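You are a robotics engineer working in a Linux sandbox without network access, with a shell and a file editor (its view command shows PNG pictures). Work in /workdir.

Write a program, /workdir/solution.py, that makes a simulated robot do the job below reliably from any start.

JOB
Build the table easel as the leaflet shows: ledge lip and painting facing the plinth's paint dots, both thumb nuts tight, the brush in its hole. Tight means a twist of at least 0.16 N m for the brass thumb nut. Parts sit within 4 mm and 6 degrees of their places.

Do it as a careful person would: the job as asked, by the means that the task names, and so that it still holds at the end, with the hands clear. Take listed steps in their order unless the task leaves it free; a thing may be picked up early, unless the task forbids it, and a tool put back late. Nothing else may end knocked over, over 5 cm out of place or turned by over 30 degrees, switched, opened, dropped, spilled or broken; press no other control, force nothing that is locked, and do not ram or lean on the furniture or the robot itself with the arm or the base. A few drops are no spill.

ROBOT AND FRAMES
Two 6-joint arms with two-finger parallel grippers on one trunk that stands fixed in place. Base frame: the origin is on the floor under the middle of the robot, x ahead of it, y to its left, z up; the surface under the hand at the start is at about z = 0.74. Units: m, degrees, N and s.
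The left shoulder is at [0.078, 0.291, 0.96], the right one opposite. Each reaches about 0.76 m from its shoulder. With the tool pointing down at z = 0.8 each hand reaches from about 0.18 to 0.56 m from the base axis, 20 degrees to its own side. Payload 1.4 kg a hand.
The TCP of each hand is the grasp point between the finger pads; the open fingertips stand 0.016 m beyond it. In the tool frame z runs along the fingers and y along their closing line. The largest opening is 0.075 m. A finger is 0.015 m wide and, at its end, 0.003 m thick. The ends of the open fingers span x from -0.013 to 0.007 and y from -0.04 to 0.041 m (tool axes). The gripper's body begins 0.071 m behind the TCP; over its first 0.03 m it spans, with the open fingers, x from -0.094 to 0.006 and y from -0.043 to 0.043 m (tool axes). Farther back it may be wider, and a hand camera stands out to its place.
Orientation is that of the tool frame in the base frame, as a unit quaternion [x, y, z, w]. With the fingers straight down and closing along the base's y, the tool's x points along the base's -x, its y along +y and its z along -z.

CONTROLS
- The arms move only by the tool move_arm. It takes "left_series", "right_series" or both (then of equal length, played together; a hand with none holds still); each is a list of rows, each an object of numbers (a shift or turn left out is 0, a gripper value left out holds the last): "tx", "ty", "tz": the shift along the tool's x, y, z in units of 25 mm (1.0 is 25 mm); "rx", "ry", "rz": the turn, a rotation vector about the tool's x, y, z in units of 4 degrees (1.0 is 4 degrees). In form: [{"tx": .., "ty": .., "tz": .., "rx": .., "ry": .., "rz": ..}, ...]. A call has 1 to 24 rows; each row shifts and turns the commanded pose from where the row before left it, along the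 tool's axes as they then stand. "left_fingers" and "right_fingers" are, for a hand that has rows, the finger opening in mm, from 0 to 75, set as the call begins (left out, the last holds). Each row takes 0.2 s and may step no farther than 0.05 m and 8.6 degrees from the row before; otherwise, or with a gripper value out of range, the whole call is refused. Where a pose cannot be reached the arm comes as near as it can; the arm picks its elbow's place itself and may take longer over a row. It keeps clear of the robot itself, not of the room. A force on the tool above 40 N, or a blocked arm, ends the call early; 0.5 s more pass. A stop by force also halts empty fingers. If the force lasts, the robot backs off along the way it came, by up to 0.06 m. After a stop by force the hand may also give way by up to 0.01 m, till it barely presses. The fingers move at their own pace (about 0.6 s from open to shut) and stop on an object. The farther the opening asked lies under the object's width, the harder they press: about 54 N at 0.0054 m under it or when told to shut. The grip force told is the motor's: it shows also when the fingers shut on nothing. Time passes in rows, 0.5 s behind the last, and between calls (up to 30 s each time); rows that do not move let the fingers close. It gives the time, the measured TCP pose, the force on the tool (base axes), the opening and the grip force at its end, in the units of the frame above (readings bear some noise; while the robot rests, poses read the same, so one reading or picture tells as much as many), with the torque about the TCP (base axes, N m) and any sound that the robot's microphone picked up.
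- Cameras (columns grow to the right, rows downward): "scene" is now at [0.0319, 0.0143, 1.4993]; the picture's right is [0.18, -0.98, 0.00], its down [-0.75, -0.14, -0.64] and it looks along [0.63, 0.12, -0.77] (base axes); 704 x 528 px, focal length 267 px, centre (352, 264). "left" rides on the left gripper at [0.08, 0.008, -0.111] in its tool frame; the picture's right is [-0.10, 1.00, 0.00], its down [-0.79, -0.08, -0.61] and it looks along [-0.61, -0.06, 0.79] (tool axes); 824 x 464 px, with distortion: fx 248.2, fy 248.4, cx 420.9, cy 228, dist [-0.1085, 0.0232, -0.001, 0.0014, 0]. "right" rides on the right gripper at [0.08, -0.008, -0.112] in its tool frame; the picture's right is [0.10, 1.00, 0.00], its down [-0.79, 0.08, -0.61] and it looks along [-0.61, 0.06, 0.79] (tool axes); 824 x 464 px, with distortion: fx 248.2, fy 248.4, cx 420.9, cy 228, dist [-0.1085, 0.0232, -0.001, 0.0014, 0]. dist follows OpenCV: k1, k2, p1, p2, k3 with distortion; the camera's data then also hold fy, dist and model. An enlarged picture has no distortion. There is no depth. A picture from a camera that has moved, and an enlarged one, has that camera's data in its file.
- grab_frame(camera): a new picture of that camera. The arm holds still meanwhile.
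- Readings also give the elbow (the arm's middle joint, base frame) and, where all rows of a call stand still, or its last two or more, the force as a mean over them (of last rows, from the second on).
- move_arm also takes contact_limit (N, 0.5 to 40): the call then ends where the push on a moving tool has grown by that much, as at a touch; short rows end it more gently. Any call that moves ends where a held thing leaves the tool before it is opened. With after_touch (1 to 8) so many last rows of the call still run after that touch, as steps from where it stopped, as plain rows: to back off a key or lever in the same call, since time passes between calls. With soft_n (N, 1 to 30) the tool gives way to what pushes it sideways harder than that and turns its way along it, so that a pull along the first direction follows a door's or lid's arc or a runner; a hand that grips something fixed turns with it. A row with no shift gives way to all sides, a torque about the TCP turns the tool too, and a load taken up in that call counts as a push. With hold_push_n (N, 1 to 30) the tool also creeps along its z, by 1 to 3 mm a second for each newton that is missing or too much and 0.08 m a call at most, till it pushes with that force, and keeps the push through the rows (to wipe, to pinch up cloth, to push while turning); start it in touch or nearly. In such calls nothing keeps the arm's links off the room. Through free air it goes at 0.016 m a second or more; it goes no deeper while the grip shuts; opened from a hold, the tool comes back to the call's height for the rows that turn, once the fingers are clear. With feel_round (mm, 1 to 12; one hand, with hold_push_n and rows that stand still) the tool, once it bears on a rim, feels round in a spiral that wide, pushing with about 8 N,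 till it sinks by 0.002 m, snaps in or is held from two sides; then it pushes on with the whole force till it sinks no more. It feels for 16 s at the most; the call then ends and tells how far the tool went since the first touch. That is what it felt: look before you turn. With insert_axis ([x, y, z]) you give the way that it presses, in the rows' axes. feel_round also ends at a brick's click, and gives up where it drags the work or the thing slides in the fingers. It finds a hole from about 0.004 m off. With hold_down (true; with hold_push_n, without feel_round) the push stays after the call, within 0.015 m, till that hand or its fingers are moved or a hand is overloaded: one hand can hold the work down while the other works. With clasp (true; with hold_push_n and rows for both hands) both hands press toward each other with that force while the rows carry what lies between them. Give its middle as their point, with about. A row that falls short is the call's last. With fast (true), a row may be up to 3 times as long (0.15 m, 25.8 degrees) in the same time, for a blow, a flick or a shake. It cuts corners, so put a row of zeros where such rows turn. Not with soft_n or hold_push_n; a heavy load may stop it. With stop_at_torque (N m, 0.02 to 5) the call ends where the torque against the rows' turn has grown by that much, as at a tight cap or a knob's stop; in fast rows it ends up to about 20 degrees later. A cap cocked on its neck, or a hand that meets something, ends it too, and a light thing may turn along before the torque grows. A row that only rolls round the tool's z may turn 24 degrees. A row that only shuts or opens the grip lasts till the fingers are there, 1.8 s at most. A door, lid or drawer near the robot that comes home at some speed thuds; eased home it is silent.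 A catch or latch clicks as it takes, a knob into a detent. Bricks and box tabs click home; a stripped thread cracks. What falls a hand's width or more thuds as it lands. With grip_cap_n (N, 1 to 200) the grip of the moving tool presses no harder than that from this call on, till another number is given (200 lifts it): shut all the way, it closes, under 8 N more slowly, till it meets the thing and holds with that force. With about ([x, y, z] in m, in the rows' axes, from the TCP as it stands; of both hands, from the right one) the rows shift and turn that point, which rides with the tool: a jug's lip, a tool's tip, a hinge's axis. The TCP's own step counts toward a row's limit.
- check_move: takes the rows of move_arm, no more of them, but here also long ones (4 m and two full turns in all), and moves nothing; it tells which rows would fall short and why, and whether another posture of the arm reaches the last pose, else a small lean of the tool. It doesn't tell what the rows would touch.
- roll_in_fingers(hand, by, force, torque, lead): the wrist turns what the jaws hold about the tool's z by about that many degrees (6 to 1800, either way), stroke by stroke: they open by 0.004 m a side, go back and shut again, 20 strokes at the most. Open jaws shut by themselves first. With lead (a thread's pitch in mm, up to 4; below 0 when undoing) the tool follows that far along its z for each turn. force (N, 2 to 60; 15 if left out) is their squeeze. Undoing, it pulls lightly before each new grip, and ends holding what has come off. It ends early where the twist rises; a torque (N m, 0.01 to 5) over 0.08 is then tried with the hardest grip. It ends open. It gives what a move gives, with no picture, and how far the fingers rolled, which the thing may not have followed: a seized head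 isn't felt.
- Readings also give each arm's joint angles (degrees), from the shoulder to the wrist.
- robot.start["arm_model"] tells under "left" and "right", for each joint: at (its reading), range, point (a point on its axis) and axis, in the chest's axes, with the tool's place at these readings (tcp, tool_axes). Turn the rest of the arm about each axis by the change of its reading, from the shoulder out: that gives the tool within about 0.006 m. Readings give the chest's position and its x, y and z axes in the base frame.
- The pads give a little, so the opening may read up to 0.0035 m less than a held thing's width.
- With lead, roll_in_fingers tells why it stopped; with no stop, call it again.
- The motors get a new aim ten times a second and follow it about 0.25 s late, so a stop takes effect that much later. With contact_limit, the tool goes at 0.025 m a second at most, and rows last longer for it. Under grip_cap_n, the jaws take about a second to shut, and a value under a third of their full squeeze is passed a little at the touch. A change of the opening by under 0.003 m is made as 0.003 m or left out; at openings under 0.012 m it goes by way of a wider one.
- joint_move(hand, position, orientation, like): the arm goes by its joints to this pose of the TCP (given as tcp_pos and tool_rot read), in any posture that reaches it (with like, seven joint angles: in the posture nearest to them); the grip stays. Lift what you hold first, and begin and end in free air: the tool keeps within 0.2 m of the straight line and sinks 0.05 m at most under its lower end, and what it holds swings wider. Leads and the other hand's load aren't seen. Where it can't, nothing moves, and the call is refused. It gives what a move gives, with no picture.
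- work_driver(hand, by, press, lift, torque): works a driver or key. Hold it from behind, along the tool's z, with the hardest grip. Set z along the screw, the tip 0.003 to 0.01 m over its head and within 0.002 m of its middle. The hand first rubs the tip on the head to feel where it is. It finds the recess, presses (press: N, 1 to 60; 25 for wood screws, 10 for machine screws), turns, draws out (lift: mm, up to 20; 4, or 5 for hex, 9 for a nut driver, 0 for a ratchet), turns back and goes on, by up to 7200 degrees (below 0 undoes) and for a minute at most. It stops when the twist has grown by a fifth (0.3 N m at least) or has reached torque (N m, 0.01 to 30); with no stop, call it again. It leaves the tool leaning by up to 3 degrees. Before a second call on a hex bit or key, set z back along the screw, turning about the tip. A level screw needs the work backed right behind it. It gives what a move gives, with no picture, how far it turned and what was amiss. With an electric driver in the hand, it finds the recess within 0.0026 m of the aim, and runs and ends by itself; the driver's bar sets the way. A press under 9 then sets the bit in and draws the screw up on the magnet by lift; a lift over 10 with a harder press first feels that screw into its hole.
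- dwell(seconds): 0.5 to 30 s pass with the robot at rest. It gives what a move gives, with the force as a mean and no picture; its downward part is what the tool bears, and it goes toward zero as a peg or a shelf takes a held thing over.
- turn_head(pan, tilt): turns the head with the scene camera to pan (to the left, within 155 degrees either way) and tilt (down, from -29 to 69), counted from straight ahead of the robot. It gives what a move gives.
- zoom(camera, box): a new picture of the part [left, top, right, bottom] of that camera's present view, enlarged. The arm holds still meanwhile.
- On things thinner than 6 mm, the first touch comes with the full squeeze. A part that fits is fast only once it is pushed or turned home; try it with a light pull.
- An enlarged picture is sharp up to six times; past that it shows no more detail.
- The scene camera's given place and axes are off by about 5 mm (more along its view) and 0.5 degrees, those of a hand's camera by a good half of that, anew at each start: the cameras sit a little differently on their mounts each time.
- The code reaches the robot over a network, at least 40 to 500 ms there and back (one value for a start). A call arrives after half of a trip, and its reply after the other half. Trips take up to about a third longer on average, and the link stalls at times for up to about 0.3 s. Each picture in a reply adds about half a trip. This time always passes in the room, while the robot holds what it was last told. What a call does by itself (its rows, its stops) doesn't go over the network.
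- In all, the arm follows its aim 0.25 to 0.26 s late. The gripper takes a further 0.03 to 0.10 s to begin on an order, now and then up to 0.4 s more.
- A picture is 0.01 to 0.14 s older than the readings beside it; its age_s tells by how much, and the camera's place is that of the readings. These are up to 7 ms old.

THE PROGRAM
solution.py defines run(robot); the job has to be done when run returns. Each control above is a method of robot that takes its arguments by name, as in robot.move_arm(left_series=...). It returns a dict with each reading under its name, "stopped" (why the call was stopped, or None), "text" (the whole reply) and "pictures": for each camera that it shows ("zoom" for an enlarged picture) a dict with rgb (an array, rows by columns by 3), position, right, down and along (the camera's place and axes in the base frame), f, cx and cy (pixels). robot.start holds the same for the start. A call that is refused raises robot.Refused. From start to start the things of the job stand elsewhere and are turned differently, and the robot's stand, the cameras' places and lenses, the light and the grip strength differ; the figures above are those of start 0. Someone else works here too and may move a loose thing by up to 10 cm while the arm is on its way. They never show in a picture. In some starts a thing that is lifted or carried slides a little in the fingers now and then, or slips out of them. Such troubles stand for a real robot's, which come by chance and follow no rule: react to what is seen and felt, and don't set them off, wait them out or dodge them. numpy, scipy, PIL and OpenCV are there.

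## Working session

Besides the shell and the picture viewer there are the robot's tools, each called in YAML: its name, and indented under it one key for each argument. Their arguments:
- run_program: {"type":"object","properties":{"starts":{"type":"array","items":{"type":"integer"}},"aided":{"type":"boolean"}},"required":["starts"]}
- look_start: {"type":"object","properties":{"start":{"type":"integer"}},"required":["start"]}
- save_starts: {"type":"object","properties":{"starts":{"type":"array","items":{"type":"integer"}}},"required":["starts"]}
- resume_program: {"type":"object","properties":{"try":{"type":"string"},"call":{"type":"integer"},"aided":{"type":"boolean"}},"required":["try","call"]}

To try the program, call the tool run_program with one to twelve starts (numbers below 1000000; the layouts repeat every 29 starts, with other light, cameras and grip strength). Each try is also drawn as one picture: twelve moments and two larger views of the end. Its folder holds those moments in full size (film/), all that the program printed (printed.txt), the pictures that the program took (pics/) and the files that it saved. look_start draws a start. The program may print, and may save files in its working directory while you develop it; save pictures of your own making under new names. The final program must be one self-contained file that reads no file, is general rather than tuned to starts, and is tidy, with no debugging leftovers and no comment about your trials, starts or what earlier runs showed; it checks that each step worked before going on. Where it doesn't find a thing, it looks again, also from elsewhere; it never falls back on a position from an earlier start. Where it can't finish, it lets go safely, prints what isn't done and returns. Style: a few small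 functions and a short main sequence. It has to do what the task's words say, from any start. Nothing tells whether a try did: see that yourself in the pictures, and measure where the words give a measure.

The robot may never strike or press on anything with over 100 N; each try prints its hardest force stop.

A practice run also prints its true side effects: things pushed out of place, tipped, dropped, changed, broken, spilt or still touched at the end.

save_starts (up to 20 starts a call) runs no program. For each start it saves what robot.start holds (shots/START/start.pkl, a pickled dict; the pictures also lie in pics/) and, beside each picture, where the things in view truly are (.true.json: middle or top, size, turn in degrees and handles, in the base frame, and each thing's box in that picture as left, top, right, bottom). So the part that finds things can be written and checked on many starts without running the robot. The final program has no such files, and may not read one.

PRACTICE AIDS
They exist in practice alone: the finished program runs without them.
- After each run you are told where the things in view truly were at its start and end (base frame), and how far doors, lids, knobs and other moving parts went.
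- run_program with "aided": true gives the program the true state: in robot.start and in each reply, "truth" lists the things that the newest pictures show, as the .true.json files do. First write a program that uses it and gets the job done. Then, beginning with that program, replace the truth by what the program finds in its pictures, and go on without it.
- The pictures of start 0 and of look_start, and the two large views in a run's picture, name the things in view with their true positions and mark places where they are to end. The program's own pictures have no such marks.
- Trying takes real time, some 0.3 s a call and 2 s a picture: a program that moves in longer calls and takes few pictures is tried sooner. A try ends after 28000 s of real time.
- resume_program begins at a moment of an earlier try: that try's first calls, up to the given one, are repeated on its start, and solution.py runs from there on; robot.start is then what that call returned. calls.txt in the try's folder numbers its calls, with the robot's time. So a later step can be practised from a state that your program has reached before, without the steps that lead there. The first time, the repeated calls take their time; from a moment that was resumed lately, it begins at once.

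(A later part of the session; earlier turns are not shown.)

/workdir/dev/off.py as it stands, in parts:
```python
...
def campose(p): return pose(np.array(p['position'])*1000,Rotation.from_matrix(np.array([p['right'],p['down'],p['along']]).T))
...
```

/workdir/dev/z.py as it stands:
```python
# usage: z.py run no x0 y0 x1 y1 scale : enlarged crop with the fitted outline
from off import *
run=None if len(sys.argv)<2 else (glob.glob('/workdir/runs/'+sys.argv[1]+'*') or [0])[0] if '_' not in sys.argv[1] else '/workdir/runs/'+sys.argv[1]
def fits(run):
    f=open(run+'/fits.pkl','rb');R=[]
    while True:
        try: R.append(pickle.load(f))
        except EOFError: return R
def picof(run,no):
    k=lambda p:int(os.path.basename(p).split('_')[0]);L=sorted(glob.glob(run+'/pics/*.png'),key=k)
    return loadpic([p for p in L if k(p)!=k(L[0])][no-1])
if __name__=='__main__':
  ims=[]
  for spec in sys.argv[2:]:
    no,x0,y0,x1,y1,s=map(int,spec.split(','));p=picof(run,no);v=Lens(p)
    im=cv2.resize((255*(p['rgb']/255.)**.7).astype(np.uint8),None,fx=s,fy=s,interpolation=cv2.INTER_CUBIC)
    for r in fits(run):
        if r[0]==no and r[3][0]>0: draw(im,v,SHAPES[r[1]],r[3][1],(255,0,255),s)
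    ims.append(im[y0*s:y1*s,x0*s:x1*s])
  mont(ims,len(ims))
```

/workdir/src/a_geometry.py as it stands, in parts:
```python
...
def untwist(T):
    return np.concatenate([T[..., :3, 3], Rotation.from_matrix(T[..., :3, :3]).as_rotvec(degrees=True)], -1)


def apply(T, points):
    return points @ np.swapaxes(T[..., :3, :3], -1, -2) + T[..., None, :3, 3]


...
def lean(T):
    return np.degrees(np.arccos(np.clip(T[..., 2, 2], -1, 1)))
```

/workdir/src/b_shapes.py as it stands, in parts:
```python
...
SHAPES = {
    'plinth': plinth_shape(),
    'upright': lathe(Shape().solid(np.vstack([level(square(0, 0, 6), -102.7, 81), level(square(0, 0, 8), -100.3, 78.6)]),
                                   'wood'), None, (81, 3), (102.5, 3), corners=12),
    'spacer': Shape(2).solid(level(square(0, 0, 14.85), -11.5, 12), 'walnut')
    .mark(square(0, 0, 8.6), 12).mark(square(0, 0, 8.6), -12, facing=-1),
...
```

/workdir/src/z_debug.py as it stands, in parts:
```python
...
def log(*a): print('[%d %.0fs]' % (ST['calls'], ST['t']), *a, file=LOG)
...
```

View /tmp/m.png

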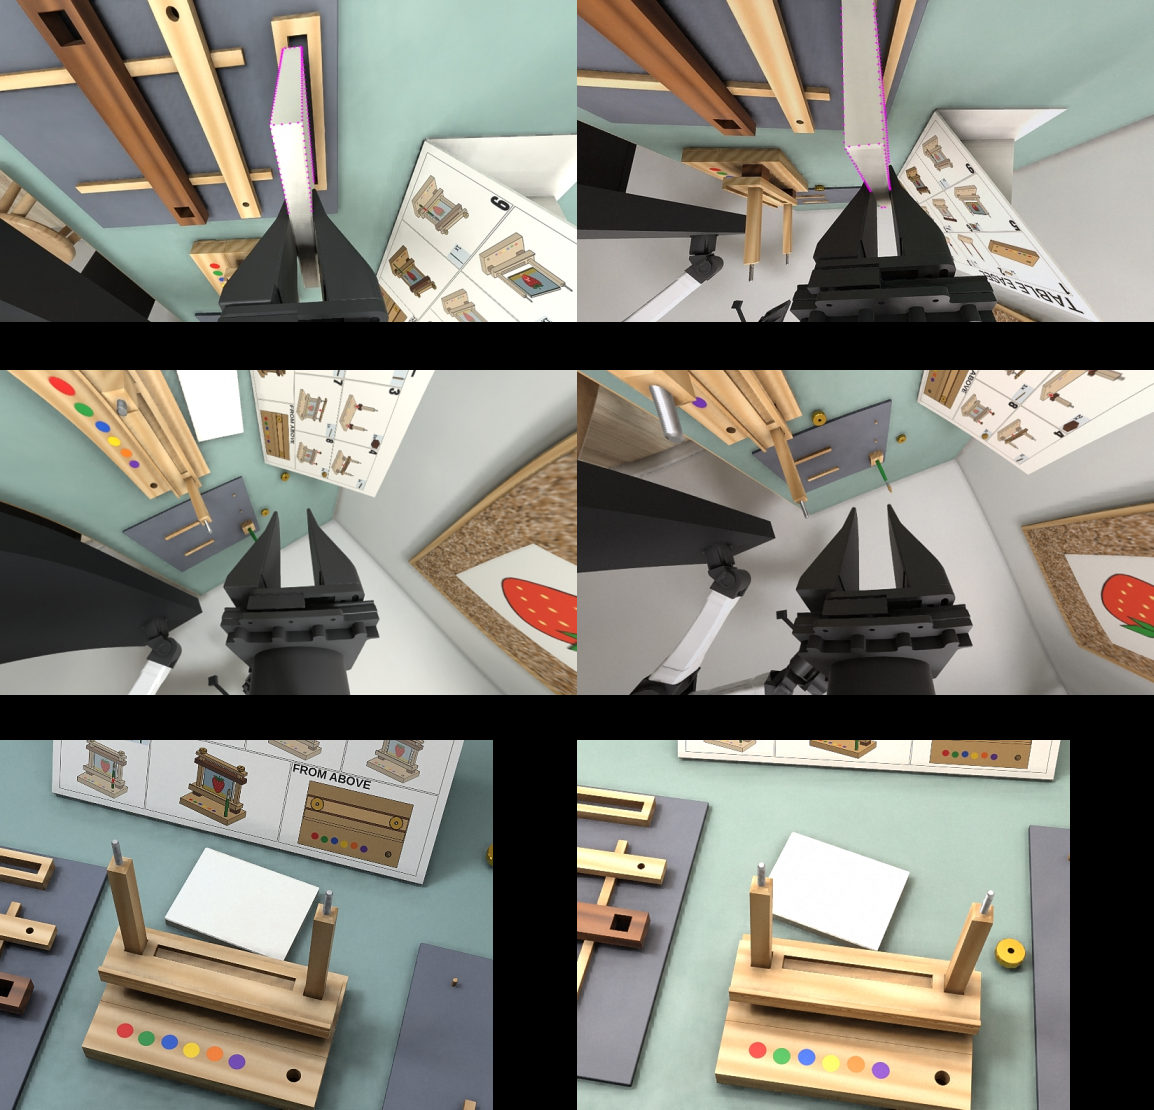

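```bash
cd /workdir; grep -v "obs upright\|obs plinth" runs/029_start6/log.txt | sed -n '/STEP 8/,/STEP 9/p' | cut -c1-160 | head -70
```

```text
[233 465s] STEP 8 fit ['ledge'] cpu 29
[233 465s]   choose ledge [314.7 378.3 763.6] 0.0 1.9 left tilt 5 skew 0
[237 474s]   obs ledge left v88 OK 0.65 [-0.3 5.3 0.9 0.8 0.3 0.2] -> [314.2 382.2 764.0]
[239 477s]   obs ledge left v89 OK 0.71 [-0.4 1.0 1.0 0.0 0.0 0.0] -> [314.1 382.4 764.4]
[240 479s]   settle 0 [0.2 -1.6 -0.4] [-0.5 -0.1 0.1] droop [-0.1 -0.1 -0.0 0.1 0.0 -0.0]
[243 484s]   obs ledge left v90 OK 0.66 [0.6 -1.1 -0.0 0.2 0.2 0.1] -> [312.2 382.3 799.4]
[243 484s] PICKED ledge left w 53.8 [-10.9 14.9 8.4]
[247 494s]   obs ledge left v92 OK 0.65 [0.3 -0.5 -0.2 -0.1 -0.1 -0.1] -> [377.7 100.0 972.4]
[251 498s]   obs ledge left v93 OK 0.66 [0.3 -0.1 -0.1 -0.0 -0.1 -0.1] -> [377.7 100.3 972.0]
[251 498s]   obs ledge right v94 OK 0.65 [0.2 -0.3 -2.8 0.3 -1.2 -0.2] -> [377.4 99.7 971.0]
[251 498s]   obs ledge scene v95 OK 0.67 [-1.1 -1.4 -0.7 0.0 -0.2 -0.1] -> [376.5 98.7 970.7]
[251 498s]   inspect ledge 3 [-4.0 2.9 172.7] [0.6 -0.1 -0.1]
[256 511s]   settle 4 [-0.5 0.7 -0.8] [-0.0 0.2 -0.2] droop [-0.1 -0.0 -0.4 0.4 -0.3 -0.2]
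[259 511s]   obs ledge left v96 OK 0.75 [0.4 0.4 0.4 0.0 0.2 -0.1] -> [380.1 97.8 940.2]
[259 511s]   obs ledge right v97 OK 0.64 [0.7 0.7 -0.9 0.1 -0.2 -0.1] -> [380.1 98.0 940.0]
[259 511s]   obs ledge scene v98 OK 0.65 [-0.2 -0.3 -0.2 -0.0 -0.3 0.0] -> [379.9 97.8 940.0]
[259 511s]   inspect ledge 3 [-1.0 1.9 142.0] [0.4 0.2 -0.1]
[260 515s]   settle 1 [0.7 -0.0 1.4] [-0.2 0.0 0.0] droop [-0.1 -0.0 -0.2 0.3 -0.4 -0.2]
[263 515s]   obs ledge left v99 OK 0.61 [0.3 0.5 0.3 -0.1 0.2 -0.1] -> [381.8 97.2 943.4]
[263 515s]   obs ledge right v100 OK 0.62 [0.7 0.1 -0.7 0.1 -0.2 0.0] -> [381.8 97.2 943.4]
[263 515s]   obs ledge scene v101 OK 0.68 [-0.1 -0.6 -0.2 0.1 -0.3 -0.0] -> [381.7 96.9 943.3]
[263 515s]   inspect ledge 3 [1.0 1.1 145.3] [0.1 -0.2 0.1]
[264 519s]   settle 1 [-0.3 0.7 -0.1] [0.0 0.2 -0.1] droop [-0.1 -0.0 -0.3 0.3 -0.4 -0.2]
[267 519s]   obs ledge left v102 OK 0.74 [0.3 0.2 0.4 -0.1 0.2 -0.1] -> [381.0 97.5 941.4]
[267 519s]   obs ledge right v103 OK 0.60 [0.8 0.4 -0.2 0.0 -0.2 -0.1] -> [381.0 97.5 941.4]
[267 519s]   obs ledge scene v104 OK 0.69 [0.0 -0.2 -0.1 0.1 -0.2 -0.0] -> [380.9 97.4 941.4]
[267 519s]   inspect ledge 3 [0.2 1.6 143.4] [0.4 0.0 0.1]
[268 523s]   press [132] {} -> [0.8 0.3 132.9] [0.2 -0.0 0.1] [0.7, 0.3, 0.2]
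[271 523s]   obs ledge left v105 OK 0.67 [0.3 0.2 0.4 -0.1 0.2 -0.1] -> [381.7 96.8 930.7]
[271 523s]   obs ledge right v106 OK 0.65 [0.6 0.6 0.4 0.2 0.0 0.1] -> [381.7 96.9 930.8]
[271 523s]   obs ledge scene v107 OK 0.64 [0.0 -0.2 -0.1 0.1 -0.2 -0.0] -> [381.6 96.8 930.8]
[271 523s]   inspect ledge 3 [-0.0 0.8 132.8] [0.4 0.1 -0.2]
[272 528s]   press [117.8 0.0 0.0] {} -> [-0.1 -0.8 117.8] [-0.1 -0.1 -0.2] [0.0, -0.1, 0.3]
[273 530s]   press [102.8 0.0 0.0] {} -> [-0.2 -1.3 102.4] [0.0 0.1 -0.1] [0.0, -0.3, -0.5]
[274 532s]   press [87.4 0.0 0.0] {} -> [-0.5 -0.4 84.8] [0.1 0.4 -0.0] [-0.2, -0.8, -0.4]
[275 535s]   press [69.8 0.0 0.0] {} -> [0.3 -1.5 68.0] [0.1 0.4 -0.0] [-0.1, 0.2, 0.7]
[276 538s]   press [53.0 0.0 0.0] {} -> [-0.4 -0.8 51.8] [0.0 0.3 -0.0] [-0.6, -0.1, -0.5]
[277 540s]   press [36.8 0.0 0.0] {} -> [-0.8 -0.7 35.9] [-0.2 0.1 -0.0] [0.5, -0.4, 0.2]
[278 542s]   press [21.6 0.0 0.0] {} -> [-1.1 -0.1 30.2] [0.0 0.2 -0.0] [0.7, -1.6, 7.3]
[279 544s]   press [21.6 0.0 0.0] {} -> [-0.9 0.2 30.3] [0.1 0.2 -0.0] [-0.1, -1.5, 6.7]
[280 547s]   press [22.3 2.0 2.0] {} -> [-0.7 -0.3 30.1] [0.2 0.1 -0.1] [1.9, -2.7, 6.3]
[281 551s]   press [22.1 4.0 2.0] {} -> [-1.6 -0.1 29.4] [0.5 0.0 -0.2] [1.1, -2.5, 7.4]
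[282 554s]   press [21.6 6.0 2.0] {} -> [-2.0 -0.5 29.0] [0.6 -0.1 -0.4] [1.8, -3.6, 10.3]
[282 554s] TROUBLE the ledge binds ['run', 'attempt', 'fit', 'insert', 'lower']
[288 576s]   obs ledge left v108 OK 0.67 [-0.0 -0.5 -0.2 0.1 -0.2 -0.1] -> [369.1 632.6 781.5]
[292 585s] SETDOWN ledge [370.1 634.4 747.6 -0.0 -0.0 -133.2]
[292 585s]   choose ledge [370.1 634.4 747.6] 0.0 2.6 left tilt 5 skew 0
[295 588s]   obs ledge left v109 OK 0.73 [1.8 0.1 1.3 0.5 -0.7 0.1] -> [370.7 634.4 748.3]
[297 590s]   obs ledge left v110 OK 0.68 [-0.2 1.6 1.1 1.0 -0.4 0.1] -> [370.7 634.5 748.5]
[301 600s]   settle 3 [0.6 0.3 0.8] [0.5 0.1 -0.0] droop [-0.0 0.5 -0.8 0.7 -0.2 -0.2]
[303 604s]    REPLY move_arm stopped in row 8 (left hand): the held thing left the tool; the commanded pose is now the measured one {'stopped in row 8 (left han
[303 604s] TROUBLE the left arm stopped in row 8 (left hand): the held thing left the tool; the commanded pose is now the measured one ['pick', 'line', 'follow'
[306 607s]   search ledge left v111 0.55 None
[308 613s]   search ledge scene v112 0.69 [360.5 612.6 763.1 2.5 -4.5 -136.0]
[308 613s]   choose ledge [360.5 612.6 763.1] 0.0 1.6 left tilt 5 skew 0
[311 620s]   obs ledge left v113 OK 0.73 [6.0 17.5 -13.9 3.5 1.6 3.9] -> [367.0 627.5 749.4]
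[313 623s]   obs ledge left v114 OK 0.65 [1.3 0.6 -0.3 1.0 0.4 -0.1] -> [367.6 628.0 748.5]
[314 626s]   settle 0 [-0.1 -0.6 -1.0] [-0.4 0.7 -0.0] droop [-0.0 0.5 -0.8 0.7 -0.2 -0.2]
[317 630s]   obs ledge left v115 OK 0.64 [-0.7 -0.1 0.9 1.6 0.6 0.1] -> [364.8 625.1 778.9]
[317 630s] PICKED ledge left w 53.6 [-10.9 16.4 8.5]
[321 641s]   obs ledge left v117 OK 0.66 [0.2 -0.2 -3.7 1.7 0.3 -0.3] -> [378.1 99.7 970.4]
[325 645s]   obs ledge left v118 OK 0.67 [0.2 -0.1 -1.4 0.6 0.3 -0.2] -> [377.8 99.6 969.6]
[325 645s]   obs ledge right v119 OK 0.60 [-0.1 0.9 -4.2 0.8 1.2 -0.0] -> [377.1 99.7 967.8]
[325 645s]   obs ledge scene v120 OK 0.57 [1.0 0.0 0.6 0.0 0.2 -0.0] -> [377.6 100.0 968.4]
[325 645s]   inspect ledge 3 [-3.8 3.8 170.5] [3.0 2.5 -0.1]
[330 658s]   settle 4 [0.6 -0.9 2.3] [-0.1 -0.2 0.0] droop [0.0 -0.1 -0.6 0.3 -0.0 -0.1]
[333 658s]   obs ledge left v121 OK 0.68 [0.3 -0.1 -0.9 -0.1 0.1 -0.2] -> [382.0 96.7 944.2]
[333 658s]   obs ledge right v122 OK 0.58 [-0.0 0.7 -3.3 0.3 0.4 -0.1] -> [381.6 96.9 943.4]
[333 658s]   obs ledge scene v123 OK 0.62 [-0.5 -0.9 -1.0 0.2 0.1 -0.1] -> [381.0 96.2 942.9]
[333 658s]   inspect ledge 3 [0.2 -0.3 144.9] [0.0 0.4 -0.1]
```

```bash
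cd /workdir/dev; export OMP_NUM_THREADS=1 OPENBLAS_NUM_THREADS=1; cat > c9.py <<'E'
from z import *
for s,no,pk in ((9,130,128),(1,145,143)):
    run='/workdir/runs/029_start%d'%s;r=[r for r in fits(run) if r[0]==pk][-1]
    rel=inv(r[7])@r[8];p=picof(run,no);C=campose(p)@inv(campose(r[4]))@r[7];T=C@rel
    print(s,'camera',C[:3,3],'canvas',untwist(T),'lean',lean(T));print(apply(T,SHAPES['canvas'].corners).round())
E
python3 c9.py; grep -h "PICKED" ../runs/029_start{1,9,6}/log.txt | cut -c1-40 | tr '\n' ';'
```

```text
9 camera [ 434.18  275.07 1143.03] canvas [ 493.77  144.32 1041.17  -10.33  -31.79    1.08] lean 33.42820760336523
[[ 513.   72. 1008.]
 [ 460.   88. 1091.]
 [ 517.  200.  985.]
 [ 464.  216. 1068.]
 [ 523.   72. 1014.]
 [ 471.   89. 1097.]
 [ 527.  200.  991.]
 [ 475.  217. 1075.]]
1 camera [ 458.53  141.01 1031.41] canvas [480.93  20.2  971.98  -6.15 -19.27   3.32] lean 20.222877460708933
[[ 494.  -50.  931.]
 [ 461.  -40. 1024.]
 [ 489.   79.  916.]
 [ 456.   89. 1009.]
 [ 506.  -49.  934.]
 [ 472.  -39. 1028.]
 [ 501.   80.  920.]
 [ 467.   90. 1013.]]
[59 110s] PICKED spacer left w 29.2 [-0.;[85 164s] PICKED upright right w 15.1 [-;[148 265s] PICKED upright right w 14.8 [;[188 331s] PICKED spacer right w 29.2 [-;[210 378s] PICKED spacer right w 29.0 [-;[267 469s] PICKED spacer left w 29.1 [0.;[315 550s] PICKED ledge left w 53.8 [-10;[361 627s] PICKED canvas left w 11.0 [-0;[60 126s] PICKED upright right w 15.2 [-;[96 191s] PICKED upright right w 15.2 [-;[149 287s] PICKED spacer left w 29.0 [0.;[201 379s] PICKED spacer right w 29.3 [-;[239 443s] PICKED ledge left w 53.7 [-11;[289 524s] PICKED canvas left w 11.0 [-0;[74 160s] PICKED upright right w 15.1 [0;[117 241s] PICKED upright right w 15.1 [;[169 340s] PICKED spacer right w 29.3 [4;[206 410s] PICKED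 spacer left w 29.3 [-6;[243 484s] PICKED ledge left w 53.8 [-10;[317 630s] PICKED ledge left w 53.6 [-10;[365 718s] PICKED canvas left w 11.1 [-0;[412 794s] PICKED clamp bar left w 31.2 ;[464 868s] PICKED rail left w 23.0 [-0.2;[644 1232s] PICKED nut left w 26.7 [0.4 ;
```

```bash
cd /workdir; grep -v "obs upright\|obs plinth\|REPLY\|settle\|obs clamp.* OK" runs/029_start0/log.txt | sed -n '/SEATED canvas/,$p' | cut -c1-130 | head -42; grep "inspect canvas\|SEATED" runs/029_start0/log.txt | tail -12 | cut -c1-130
```

```text
[426 668s] SEATED canvas [23.5 -0.2 81.4] [-1.5 -0.2 -0.6 0.3 -0.4 -0.1]
[426 668s] STEP 10 fit ['clamp bar'] cpu 43
[426 668s]   choose clamp bar [430.4 440.8 764.0] 0.0 0.1 left tilt 5 skew 0
[439 695s] PICKED clamp bar left w 31.4 [0.3 1.3 7.6]
[447 707s]   inspect clamp bar 3 [0.1 2.4 73.3] [0.6 0.3 -0.2]
[455 718s]   inspect clamp bar 3 [-0.5 1.0 40.6] [0.3 0.1 0.3]
[462 728s]   inspect clamp bar 3 [-1.4 1.3 39.3] [0.4 0.4 0.1]
[469 737s]   inspect clamp bar 3 [-1.7 1.2 39.7] [0.2 0.3 0.1]
[470 740s]   press [29] {} -> [-0.9 4.0 30.0] [1.0 -0.4 0.1] [2.2, -1.8, 4.9]
[473 740s]   inspect clamp bar 3 [1.0 2.7 30.9] [1.1 -0.4 0.4]
[474 743s]   press [15.9 0.0 0.0] {} -> [2.3 4.7 24.1] [1.4 -1.5 -0.1] [1.2, -1.5, 7.2]
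[475 745s]   press [9.1 0.0 0.0] {} -> [5.1 4.8 23.1] [1.3 -2.4 0.0] [1.2, -1.7, 10.5]
[476 748s]   press [15.1 2.0 2.0] {} -> [2.7 4.4 24.4] [1.0 -1.9 -0.2] [0.1, -2.2, 6.5]
[477 751s]   press [16.4 4.0 2.0] {} -> [2.8 4.7 23.7] [1.0 -1.7 -0.2] [1.8, -2.0, 8.1]
[478 755s]   press [15.7 6.0 2.0] {} -> [3.5 3.3 23.2] [0.7 -1.9 -0.2] [1.5, -1.4, 8.5]
[478 755s] TROUBLE the clamp bar binds ['run', 'attempt', 'fit', 'insert', 'lower']
[487 778s] SETDOWN clamp bar [486.1 120.2 747.6 0.0 0.0 178.8]
[487 778s]   choose clamp bar [486.1 120.2 747.6] 0.0 1.2 left tilt 5 skew 0
[501 804s] PICKED clamp bar left w 31.0 [-0.2 -0.9 9.0]
[508 818s]   inspect clamp bar 2 [-5.5 4.0 70.2] [1.6 1.5 -0.1]
[515 828s]   inspect clamp bar 2 [3.7 -0.3 57.6] [-0.5 -3.0 -0.1]
[522 839s]   inspect clamp bar 2 [4.1 -1.8 57.8] [-0.4 -2.9 0.1]
[529 850s]   inspect clamp bar 2 [3.0 -1.8 57.7] [-0.5 -2.9 -0.2]
[530 854s]   press [29] {} -> [-0.2 -5.2 36.4] [-1.9 -1.4 -0.2] [0.5, -0.1, 4.9]
[531 857s]   press [29.0 1.0 2.5] {} -> [-1.6 -4.8 33.6] [-1.9 -0.7 0.1] [1.9, 0.4, 4.8]
[533 857s]   obs clamp bar right v207 FAIL 0.23 [0.5 1.2 0.4 0.2 -0.1 0.0] -> [363.2 146.2 935.4]
[533 857s]   inspect clamp bar 2 [-1.6 -3.4 32.8] [9.7 -0.6 0.4]
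[540 868s]   inspect clamp bar 2 [-4.6 0.3 37.8] [1.1 0.8 -0.5]
[547 878s]   inspect clamp bar 2 [-2.8 -0.7 40.3] [0.2 0.4 -0.5]
[553 886s]   inspect clamp bar 2 [-1.3 -0.7 40.2] [0.1 0.3 -0.3]
[554 889s]   press [29] {} -> [1.6 -0.6 32.8] [-0.2 -0.8 -0.2] [0.4, -0.4, 4.4]
[555 892s]   press [29.0 1.0 3.0] {} -> [1.4 -0.6 32.9] [-0.2 -1.0 -0.4] [2.8, -0.3, 2.8]
[557 892s]   inspect clamp bar 2 [-1.6 -0.7 33.4] [-0.2 -0.8 -1.3]
[562 898s]   inspect clamp bar 2 [-0.2 -1.5 41.9] [-0.1 -0.1 -0.4]
[566 903s]   inspect clamp bar 2 [-1.3 -0.3 40.3] [0.1 -0.1 -0.3]
[572 912s]   inspect clamp bar 2 [-2.1 -0.2 40.0] [0.1 0.0 -0.3]
[573 914s]   press [29] {} -> [3.3 -1.4 32.7] [-0.4 -0.7 -0.3] [2.0, 0.4, 5.4]
[574 917s]   press [29.0 1.0 3.5] {} -> [0.3 0.5 32.4] [0.1 -1.0 -0.3] [1.8, -1.7, 3.1]
[576 917s]   inspect clamp bar 2 [-0.5 0.5 33.0] [0.2 -0.9 -0.3]
[583 928s]   inspect clamp bar 2 [-3.0 -0.9 38.6] [0.1 0.6 -0.5]
[589 936s]   inspect clamp bar 2 [-2.6 -0.7 40.7] [0.1 0.2 -0.3]
[595 945s]   inspect clamp bar 2 [-2.7 -0.2 39.4] [0.1 0.4 -0.2]
[370 589s]   inspect canvas 2 [-2.5 1.3 9.6] [0.1 0.4 0.1]
[374 595s]   inspect canvas 2 [-0.8 2.4 5.6] [0.4 -0.3 -0.1]
[381 605s]   inspect canvas 2 [-2.7 1.1 9.5] [0.1 0.3 0.0]
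[387 614s]   inspect canvas 2 [-2.3 1.3 10.1] [0.0 0.2 -0.0]
[393 623s]   inspect canvas 2 [-2.1 1.4 9.5] [0.1 0.2 -0.1]
[397 629s]   inspect canvas 2 [1.7 -1.3 4.0] [-0.6 -0.5 -0.1]
[404 639s]   inspect canvas 2 [-2.5 1.6 9.7] [-0.1 0.4 -0.0]
[410 648s]   inspect canvas 2 [-2.7 1.5 9.4] [0.1 0.2 -0.1]
[416 657s]   inspect canvas 2 [-2.1 1.0 10.6] [-0.2 0.1 -0.1]
[420 662s]   inspect canvas 2 [1.0 0.6 0.6] [0.4 -0.4 0.4]
[426 668s]   inspect canvas 3 [0.1 0.1 -0.6] [0.3 -0.4 0.1]
[426 668s] SEATED canvas [23.5 -0.2 81.4] [-1.5 -0.2 -0.6 0.3 -0.4 -0.1]
```

```bash
cd /workdir; sed -n '/^\[463 /,/^\[474 /p' runs/029_start0/log.txt | cut -c1-150; for s in 0 1 3 5 6 9 10 11 12 13; do python3 - $s <<'E'
import re,sys,numpy as np
L=[l for l in open('/workdir/runs/029_start%s/log.txt'%sys.argv[1]) if ' settle ' in l]
n=np.array([int(l.split('settle')[1].split()[0]) for l in L]);e=np.array([[float(x) for x in re.findall(r'\[([^\]]*)\]',l)[1].split()] for l in L])
print(sys.argv[1],len(L),np.bincount(n),'rms',np.sqrt((e**2).mean(0)).round(1))
E
done
```

```text
0 79 [ 4 12  5  4 54] rms [2.2 1.8 5.3]
1 23 [3 7 3 3 7] rms [1.1 0.7 1.2]
3 115 [22 15 13 10 55] rms [1.6 1.4 1.8]
5 95 [12 24 21  5 33] rms [2.2 1.6 2. ]
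6 56 [18 12  6  6 14] rms [1.1 0.8 1.3]
9 18 [5 5 3 1 4] rms [0.6 0.6 1.1]
10 70 [11 30 14  8  7] rms [0.7 0.7 1.1]
11 141 [23 15 10  6 87] rms [1.7 5.4 3.7]
12 69 [19 25  6  6 13] rms [1.3 1.2 1.3]
13 52 [13 14  9  8  8] rms [0.9 0.5 1.3]
```

```bash
cd /workdir; ls; wc -l src/*.py; cat src/a_geometry.py src/e_arm.py
```

```text
__pycache__
dev
pics
runs
shots
solution.py
src
start0
   92 src/a_geometry.py
  169 src/b_shapes.py
  166 src/c_vision.py
  190 src/d_world.py
  177 src/e_arm.py
  144 src/f_plan.py
  184 src/g_bench.py
  151 src/h_skills.py
  138 src/i_fit.py
  185 src/j_job.py
  114 src/z_debug.py
 1710 total
"""Builds the table easel.

Lengths are in mm and angles in degrees; a pose is a 4 x 4 matrix. The parts are found by fitting
their outlines to the pictures, and the same fits calibrate the soft arms against the plinth.
"""
import contextlib
import functools
import itertools

import cv2
import numpy as np
from numpy.linalg import inv, norm
from scipy.spatial import ConvexHull
from scipy.spatial.transform import Rotation

cv2.setNumThreads(1)
rng = np.random.default_rng(0)
UP = np.eye(4)


class Trouble(Exception):
    """A step did not work."""


class NoWay(Trouble):
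    """A place cannot be reached without a collision."""


# ---------------------------------------------------------------- poses

def shift(x=0.0, y=0.0, z=0.0):
    x, y, z = np.broadcast_arrays(x, y, z)
    T = np.zeros(x.shape + (4, 4)) + np.eye(4)
    T[..., 0, 3], T[..., 1, 3], T[..., 2, 3] = x, y, z
    return T


def turn(axis, angle):
    i, j = {'x': (1, 2), 'y': (2, 0), 'z': (0, 1)}[axis]
    a = np.radians(angle)
    T = np.zeros(np.shape(a) + (4, 4)) + np.eye(4)
    T[..., i, i] = T[..., j, j] = np.cos(a)
    T[..., j, i], T[..., i, j] = np.sin(a), -np.sin(a)
    return T


def pose(place, rotation):
    T = shift(*np.moveaxis(np.asarray(place, float), -1, 0))
    T[..., :3, :3] = rotation.as_matrix()
    return T


def twist(v):
    """The pose of a shift v[:3] and a rotation vector v[3:]."""
    v = np.array(v, float)
    return pose(v[..., :3], Rotation.from_rotvec(v[..., 3:], degrees=True))


def untwist(T):
    return np.concatenate([T[..., :3, 3], Rotation.from_matrix(T[..., :3, :3]).as_rotvec(degrees=True)], -1)


def apply(T, points):
    return points @ np.swapaxes(T[..., :3, :3], -1, -2) + T[..., None, :3, 3]


def between(A, B, steps):
    """Poses on the straight way from A (left out) to B."""
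    return A @ twist(np.linspace(0, 1, steps + 1)[1:, None] * untwist(inv(A) @ B))


def products(*lists):
    """Every product of one pose from each list."""
    out = np.eye(4)[None]
    for poses in lists:
        out = (out[:, None] @ np.reshape(poses, (1, -1, 4, 4))).reshape(-1, 4, 4)
    return out


def pointing(heading, tilt):
    """Tool orientations: fingers down, then swung by tilt toward the heading."""
    return products(turn('z', heading), turn('y', 180 - np.asarray(tilt, float)))


def yaw(T):
    return np.degrees(np.arctan2(T[1, 0] - T[0, 1], T[0, 0] + T[1, 1]))


def lean(T):
    return np.degrees(np.arccos(np.clip(T[..., 2, 2], -1, 1)))


# ---------------------------------------------------------------- arms

LIMITS = np.array([[-148, -88, 2, -88, 2, -118], [173, 118, 175, 88, 178, 118]], float)
UPPER_ARM, FOREARM, WRIST, HAND = 264.0, np.array([-60.0, 0, 245]), 74.0, np.array([44, 0, 166.4])
STIFFNESS = np.array([80, 80, 80, 10, 10, 10]) * 1000 * np.radians(1) ** 2
LAG = np.array([0.35, 0.65, 0.6, 0.6, 0.3, 0.35])  # how far friction holds a moving joint behind its aim


def frames(side, q):
    """Upper arm, forearm, wrist and tool at joint angles q, seen from the shoulder."""
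    upper = turn('z', side * q[..., 0]) @ shift(20) @ turn('y', q[..., 1])
    fore = upper @ shift(z=UPPER_ARM) @ turn('y', q[..., 2])
    wrist = fore @ shift(*FOREARM) @ turn('y', q[..., 3])
    hand = wrist @ shift(z=WRIST) @ turn('x', side * (q[..., 4] - 90)) @ turn('z', side * q[..., 5])
    return [upper, fore, wrist, hand @ shift(*HAND)]


def joint_angles(side, T):
    """The joint angles for tool poses T, seen from the shoulder. Out of reach, the elbow's angle is too small."""
    x, y, z = np.moveaxis(T[..., :3, 3] - T[..., :3, :3] @ HAND, -1, 0)
    azimuth, fore, bend = np.arctan2(y, x), norm(FOREARM), np.arctan2(-FOREARM[0], FOREARM[2])
    M = turn('z', -np.degrees(azimuth)) @ T
    pitch = np.arctan2(M[..., 0, 2], M[..., 2, 2]) % (2 * np.pi)
    r, z = np.hypot(x, y) - 20 - WRIST * np.sin(pitch), z - WRIST * np.cos(pitch)
    stretch = (r * r + z * z - UPPER_ARM ** 2 - fore ** 2) / (2 * UPPER_ARM * fore)
    elbow = np.arccos(np.clip(stretch, -1, 1))
    shoulder = np.arctan2(r, z) - np.arctan2(fore * np.sin(elbow), UPPER_ARM + fore * np.cos(elbow))
    swing, roll = -np.arcsin(np.clip(M[..., 1, 2], -1, 1)), np.arctan2(M[..., 1, 0], M[..., 1, 1])
    return np.degrees(np.stack([side * azimuth, shoulder, elbow + bend, pitch - shoulder - elbow - bend,
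                                side * swing + np.pi / 2, side * roll], -1))


def margin(q):
    """How many degrees the joints keep from their ends, and the arm from being stretched out or folded up."""
    elbow = np.minimum(q[..., 2] - 28, 158 - q[..., 2] - 0.45 * q[..., 3])
    return np.minimum(np.minimum(q - LIMITS[0], LIMITS[1] - q).min(-1), elbow)


def weight_on_joints(q):
    upper, fore, hand = np.moveaxis(np.sin(np.radians(np.cumsum(q[..., 1:4], -1) - [0, 14, 0])), -1, 0)
    wrist = hand * (0.08 + 0.065 * np.sin(np.radians(q[..., 4])))
    return np.stack([0 * wrist, wrist + 0.45 * fore + 0.87 * upper, wrist + 0.45 * fore, wrist, 0 * wrist, 0 * wrist], -1)


def camera_pose(picture):
    axes = np.transpose([picture['right'], picture['down'], picture['along']])
    return pose(np.multiply(picture['position'], 1000), Rotation.from_matrix(axes))


class Arm:
    """An arm whose true pose differs from its readings by errors that the belief learns."""

    def __init__(self, robot, name):
        self.robot, self.name, self.side = robot, name, 1 if name == 'right' else -1
        self.shoulder, self.slots = shift(60, -300 * self.side, 960), belief.claim(21)
        self.reply, self.held, self.opening, self.droop = robot.start, None, 75, np.zeros(6)
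        self.aim = self.reading()
        self.q = joint_angles(self.side, self.aim)
        self.mount = inv(self.shoulder @ self.aim) @ camera_pose(robot.start['pictures'][name])
        self.camera = Thing(name)
        self.forget()

    def forget(self):
        sigma = np.r_[[4] * 3, [0.6] * 3, [3] * 6, [2] * 3, [0.12] * 6]  # shoulder, joints, sag, passing errors
        belief.fade(self.slots, 0, np.diag(sigma ** 2))
        self.camera.put(self.pose() @ self.mount, [3, 3, 3, 0.4, 0.4, 0.4], self)

    def reading(self):
        place, quaternion = self.reply[self.name + '_tcp_pos'], self.reply[self.name + '_tool_rot']
        return inv(self.shoulder) @ pose(np.multiply(place, 1000), Rotation.from_quat(quaternion))

    def width(self):
        return self.reply[self.name + '_width'] * 1000

    def torque(self):
        """The twist about the vertical with which the tool is held back when it turns clockwise."""
        return self.reply[self.name + '_moment'][2]

    def _errors(self, q, state):
        e = (belief.x if state is None else state)[..., self.slots]
        sag = weight_on_joints(q) * e[..., [12, 12, 13, 14, 14, 14]]
        return self.shoulder @ twist(e[..., :6]), e[..., 6:12] + e[..., 15:] + sag

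    def links(self, q, state=None):
        shoulder, offsets = self._errors(q, state)
        return [shoulder @ T for T in frames(self.side, q + offsets)]

    def pose(self, state=None):
        return self.links(self.q, state)[-1]

    def solve(self, T):
        """The joint readings at which the tool truly stands at T, and their margin."""
        q = true = joint_angles(self.side, inv(self._errors(self.q, None)[0]) @ T)
        for _ in range(3):
            q = true - self._errors(q, None)[1]
        return q, np.minimum(margin(q), true[..., 2] - 28)

    def bodies(self, q, opening=None):
        """The arm's shapes with their poses at joint readings q, without what it holds."""
        opening = self.opening if opening is None else opening
        return list(zip(LINKS + [hand_shape(round(opening))], self.links(q)))

    def note(self, q):
        keep = np.exp(-norm(q - self.q) / 40)
        belief.fade(self.slots[15:], keep, np.eye(6) * 0.12 ** 2 * (1 - keep ** 2))
        self.q = q

    def call(self, aim, rows, **options):
        self.reply = self.robot.move_arm(**{self.name + '_series': rows}, **options)
        self.note(np.array(self.reply[self.name + '_joint angles'])[[0, 1, 3, 4, 5, 6]])
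        stop = self.reply['stopped'] or next((key for key in self.reply if 'out of reach' in key), None)
        self.aim = self.reading() if stop else aim
        if stop and 'torque grew' not in stop:
            raise Trouble(f'the {self.name} arm {stop}')

    def send(self, path, **options):
        """Aims the joints at each entry of path in turn."""
        aims = [self.aim]
        for aim in frames(self.side, np.array(path) + self.droop)[-1]:
            move = untwist(inv(aims[-1]) @ aim)
            aims.extend(between(aims[-1], aim, int(max(norm(move[:3]) / 48, norm(move[3:]) / 8.3)) + 1))
        for part in np.array_split(aims[1:], (len(aims) + 22) // 24):
            steps = untwist(inv(np.concatenate([self.aim[None], part[:-1]])) @ part) / ([25] * 3 + [4] * 3)
            rows = [dict(zip(('tx', 'ty', 'tz', 'rx', 'ry', 'rz'), step)) for step in steps.tolist()]
            self.call(part[-1], rows, **options)
            if self.reply['stopped']:
                break

    def trace(self, path, force=(0, 0, 0), tip=UP, **options):
        """Goes through the joint angles, aiming ahead by the friction and by the force that the tip is to exert."""
        tips = (frames(self.side, path[:, None] + np.eye(7, 6, -1) * 0.01)[-1] @ tip)[..., :3, 3]
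        give = ((tips[:, 1:] - tips[:, :1]) / 0.01 * np.reshape(force, (-1, 1, 3))).sum(-1) / STIFFNESS
        aims = path + give + LAG * np.tanh(np.diff(np.vstack([self.q, path]), axis=0) / 0.08)
        self.send(np.vstack([aims, aims[-1]]), **options)

    def follow(self, corners, step=36, **options):
        """Goes by straight lines in the joints, at most step mm a row, easing in and out."""
        corners = np.vstack([self.q, corners])
        fine = np.vstack([np.linspace(a, b, 200 // len(corners) + 2) for a, b in zip(corners, corners[1:])])
        tools = frames(self.side, fine)[-1]
        moves = untwist(inv(tools[:-1]) @ tools[1:])
        way = np.r_[0, np.cumsum(np.maximum(norm(moves[:, :3], axis=1) / step, norm(moves[:, 3:], axis=1) / 7))]
        pace = np.r_[0.5, np.ones(int(way[-1])), 0.5]
        marks = np.cumsum(pace) / pace.sum() * way[-1]
        self.trace(np.transpose([np.interp(marks, way, joint) for joint in fine.T]), **options)

    def joints(self, poses):
        q, room = self.solve(poses)
        if room.min() < -2:
            raise Trouble(f'out of reach of the {self.name} arm')
        return q

    def line(self, T, step=15, **options):
        """Goes straight to T."""
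        self.follow(self.joints(between(self.pose(), T, 8)), step, **options)

    def settle(self, T, within=0.9, weights=(1, 1, 0.3), tip=UP):
        """Comes down on T afresh till friction leaves the tip, a pose in the tool, close to its place."""
        for _ in range(4):
            if norm(((self.pose() - T) @ tip)[:3, 3] * weights) < within:
                break
            path = self.joints(shift(z=np.array([5.0, 10, 8, 5, 2, 0])) @ T)
            self.trace(path)
            self.droop = np.clip(self.droop + 0.4 * (path[-1] - self.q), -0.8, 0.8)

    def relax(self):
        """Stops pushing on whatever the tool touches."""
        self.trace(self.q[None])

    def fingers(self, opening, force=200.0):
        self.call(self.aim, [{}], grip_cap_n=force, **{self.name + '_fingers': float(opening)})
        self.opening = max(opening, self.width())

    def grips(self, width):
        return abs(self.width() - width) < 4
```

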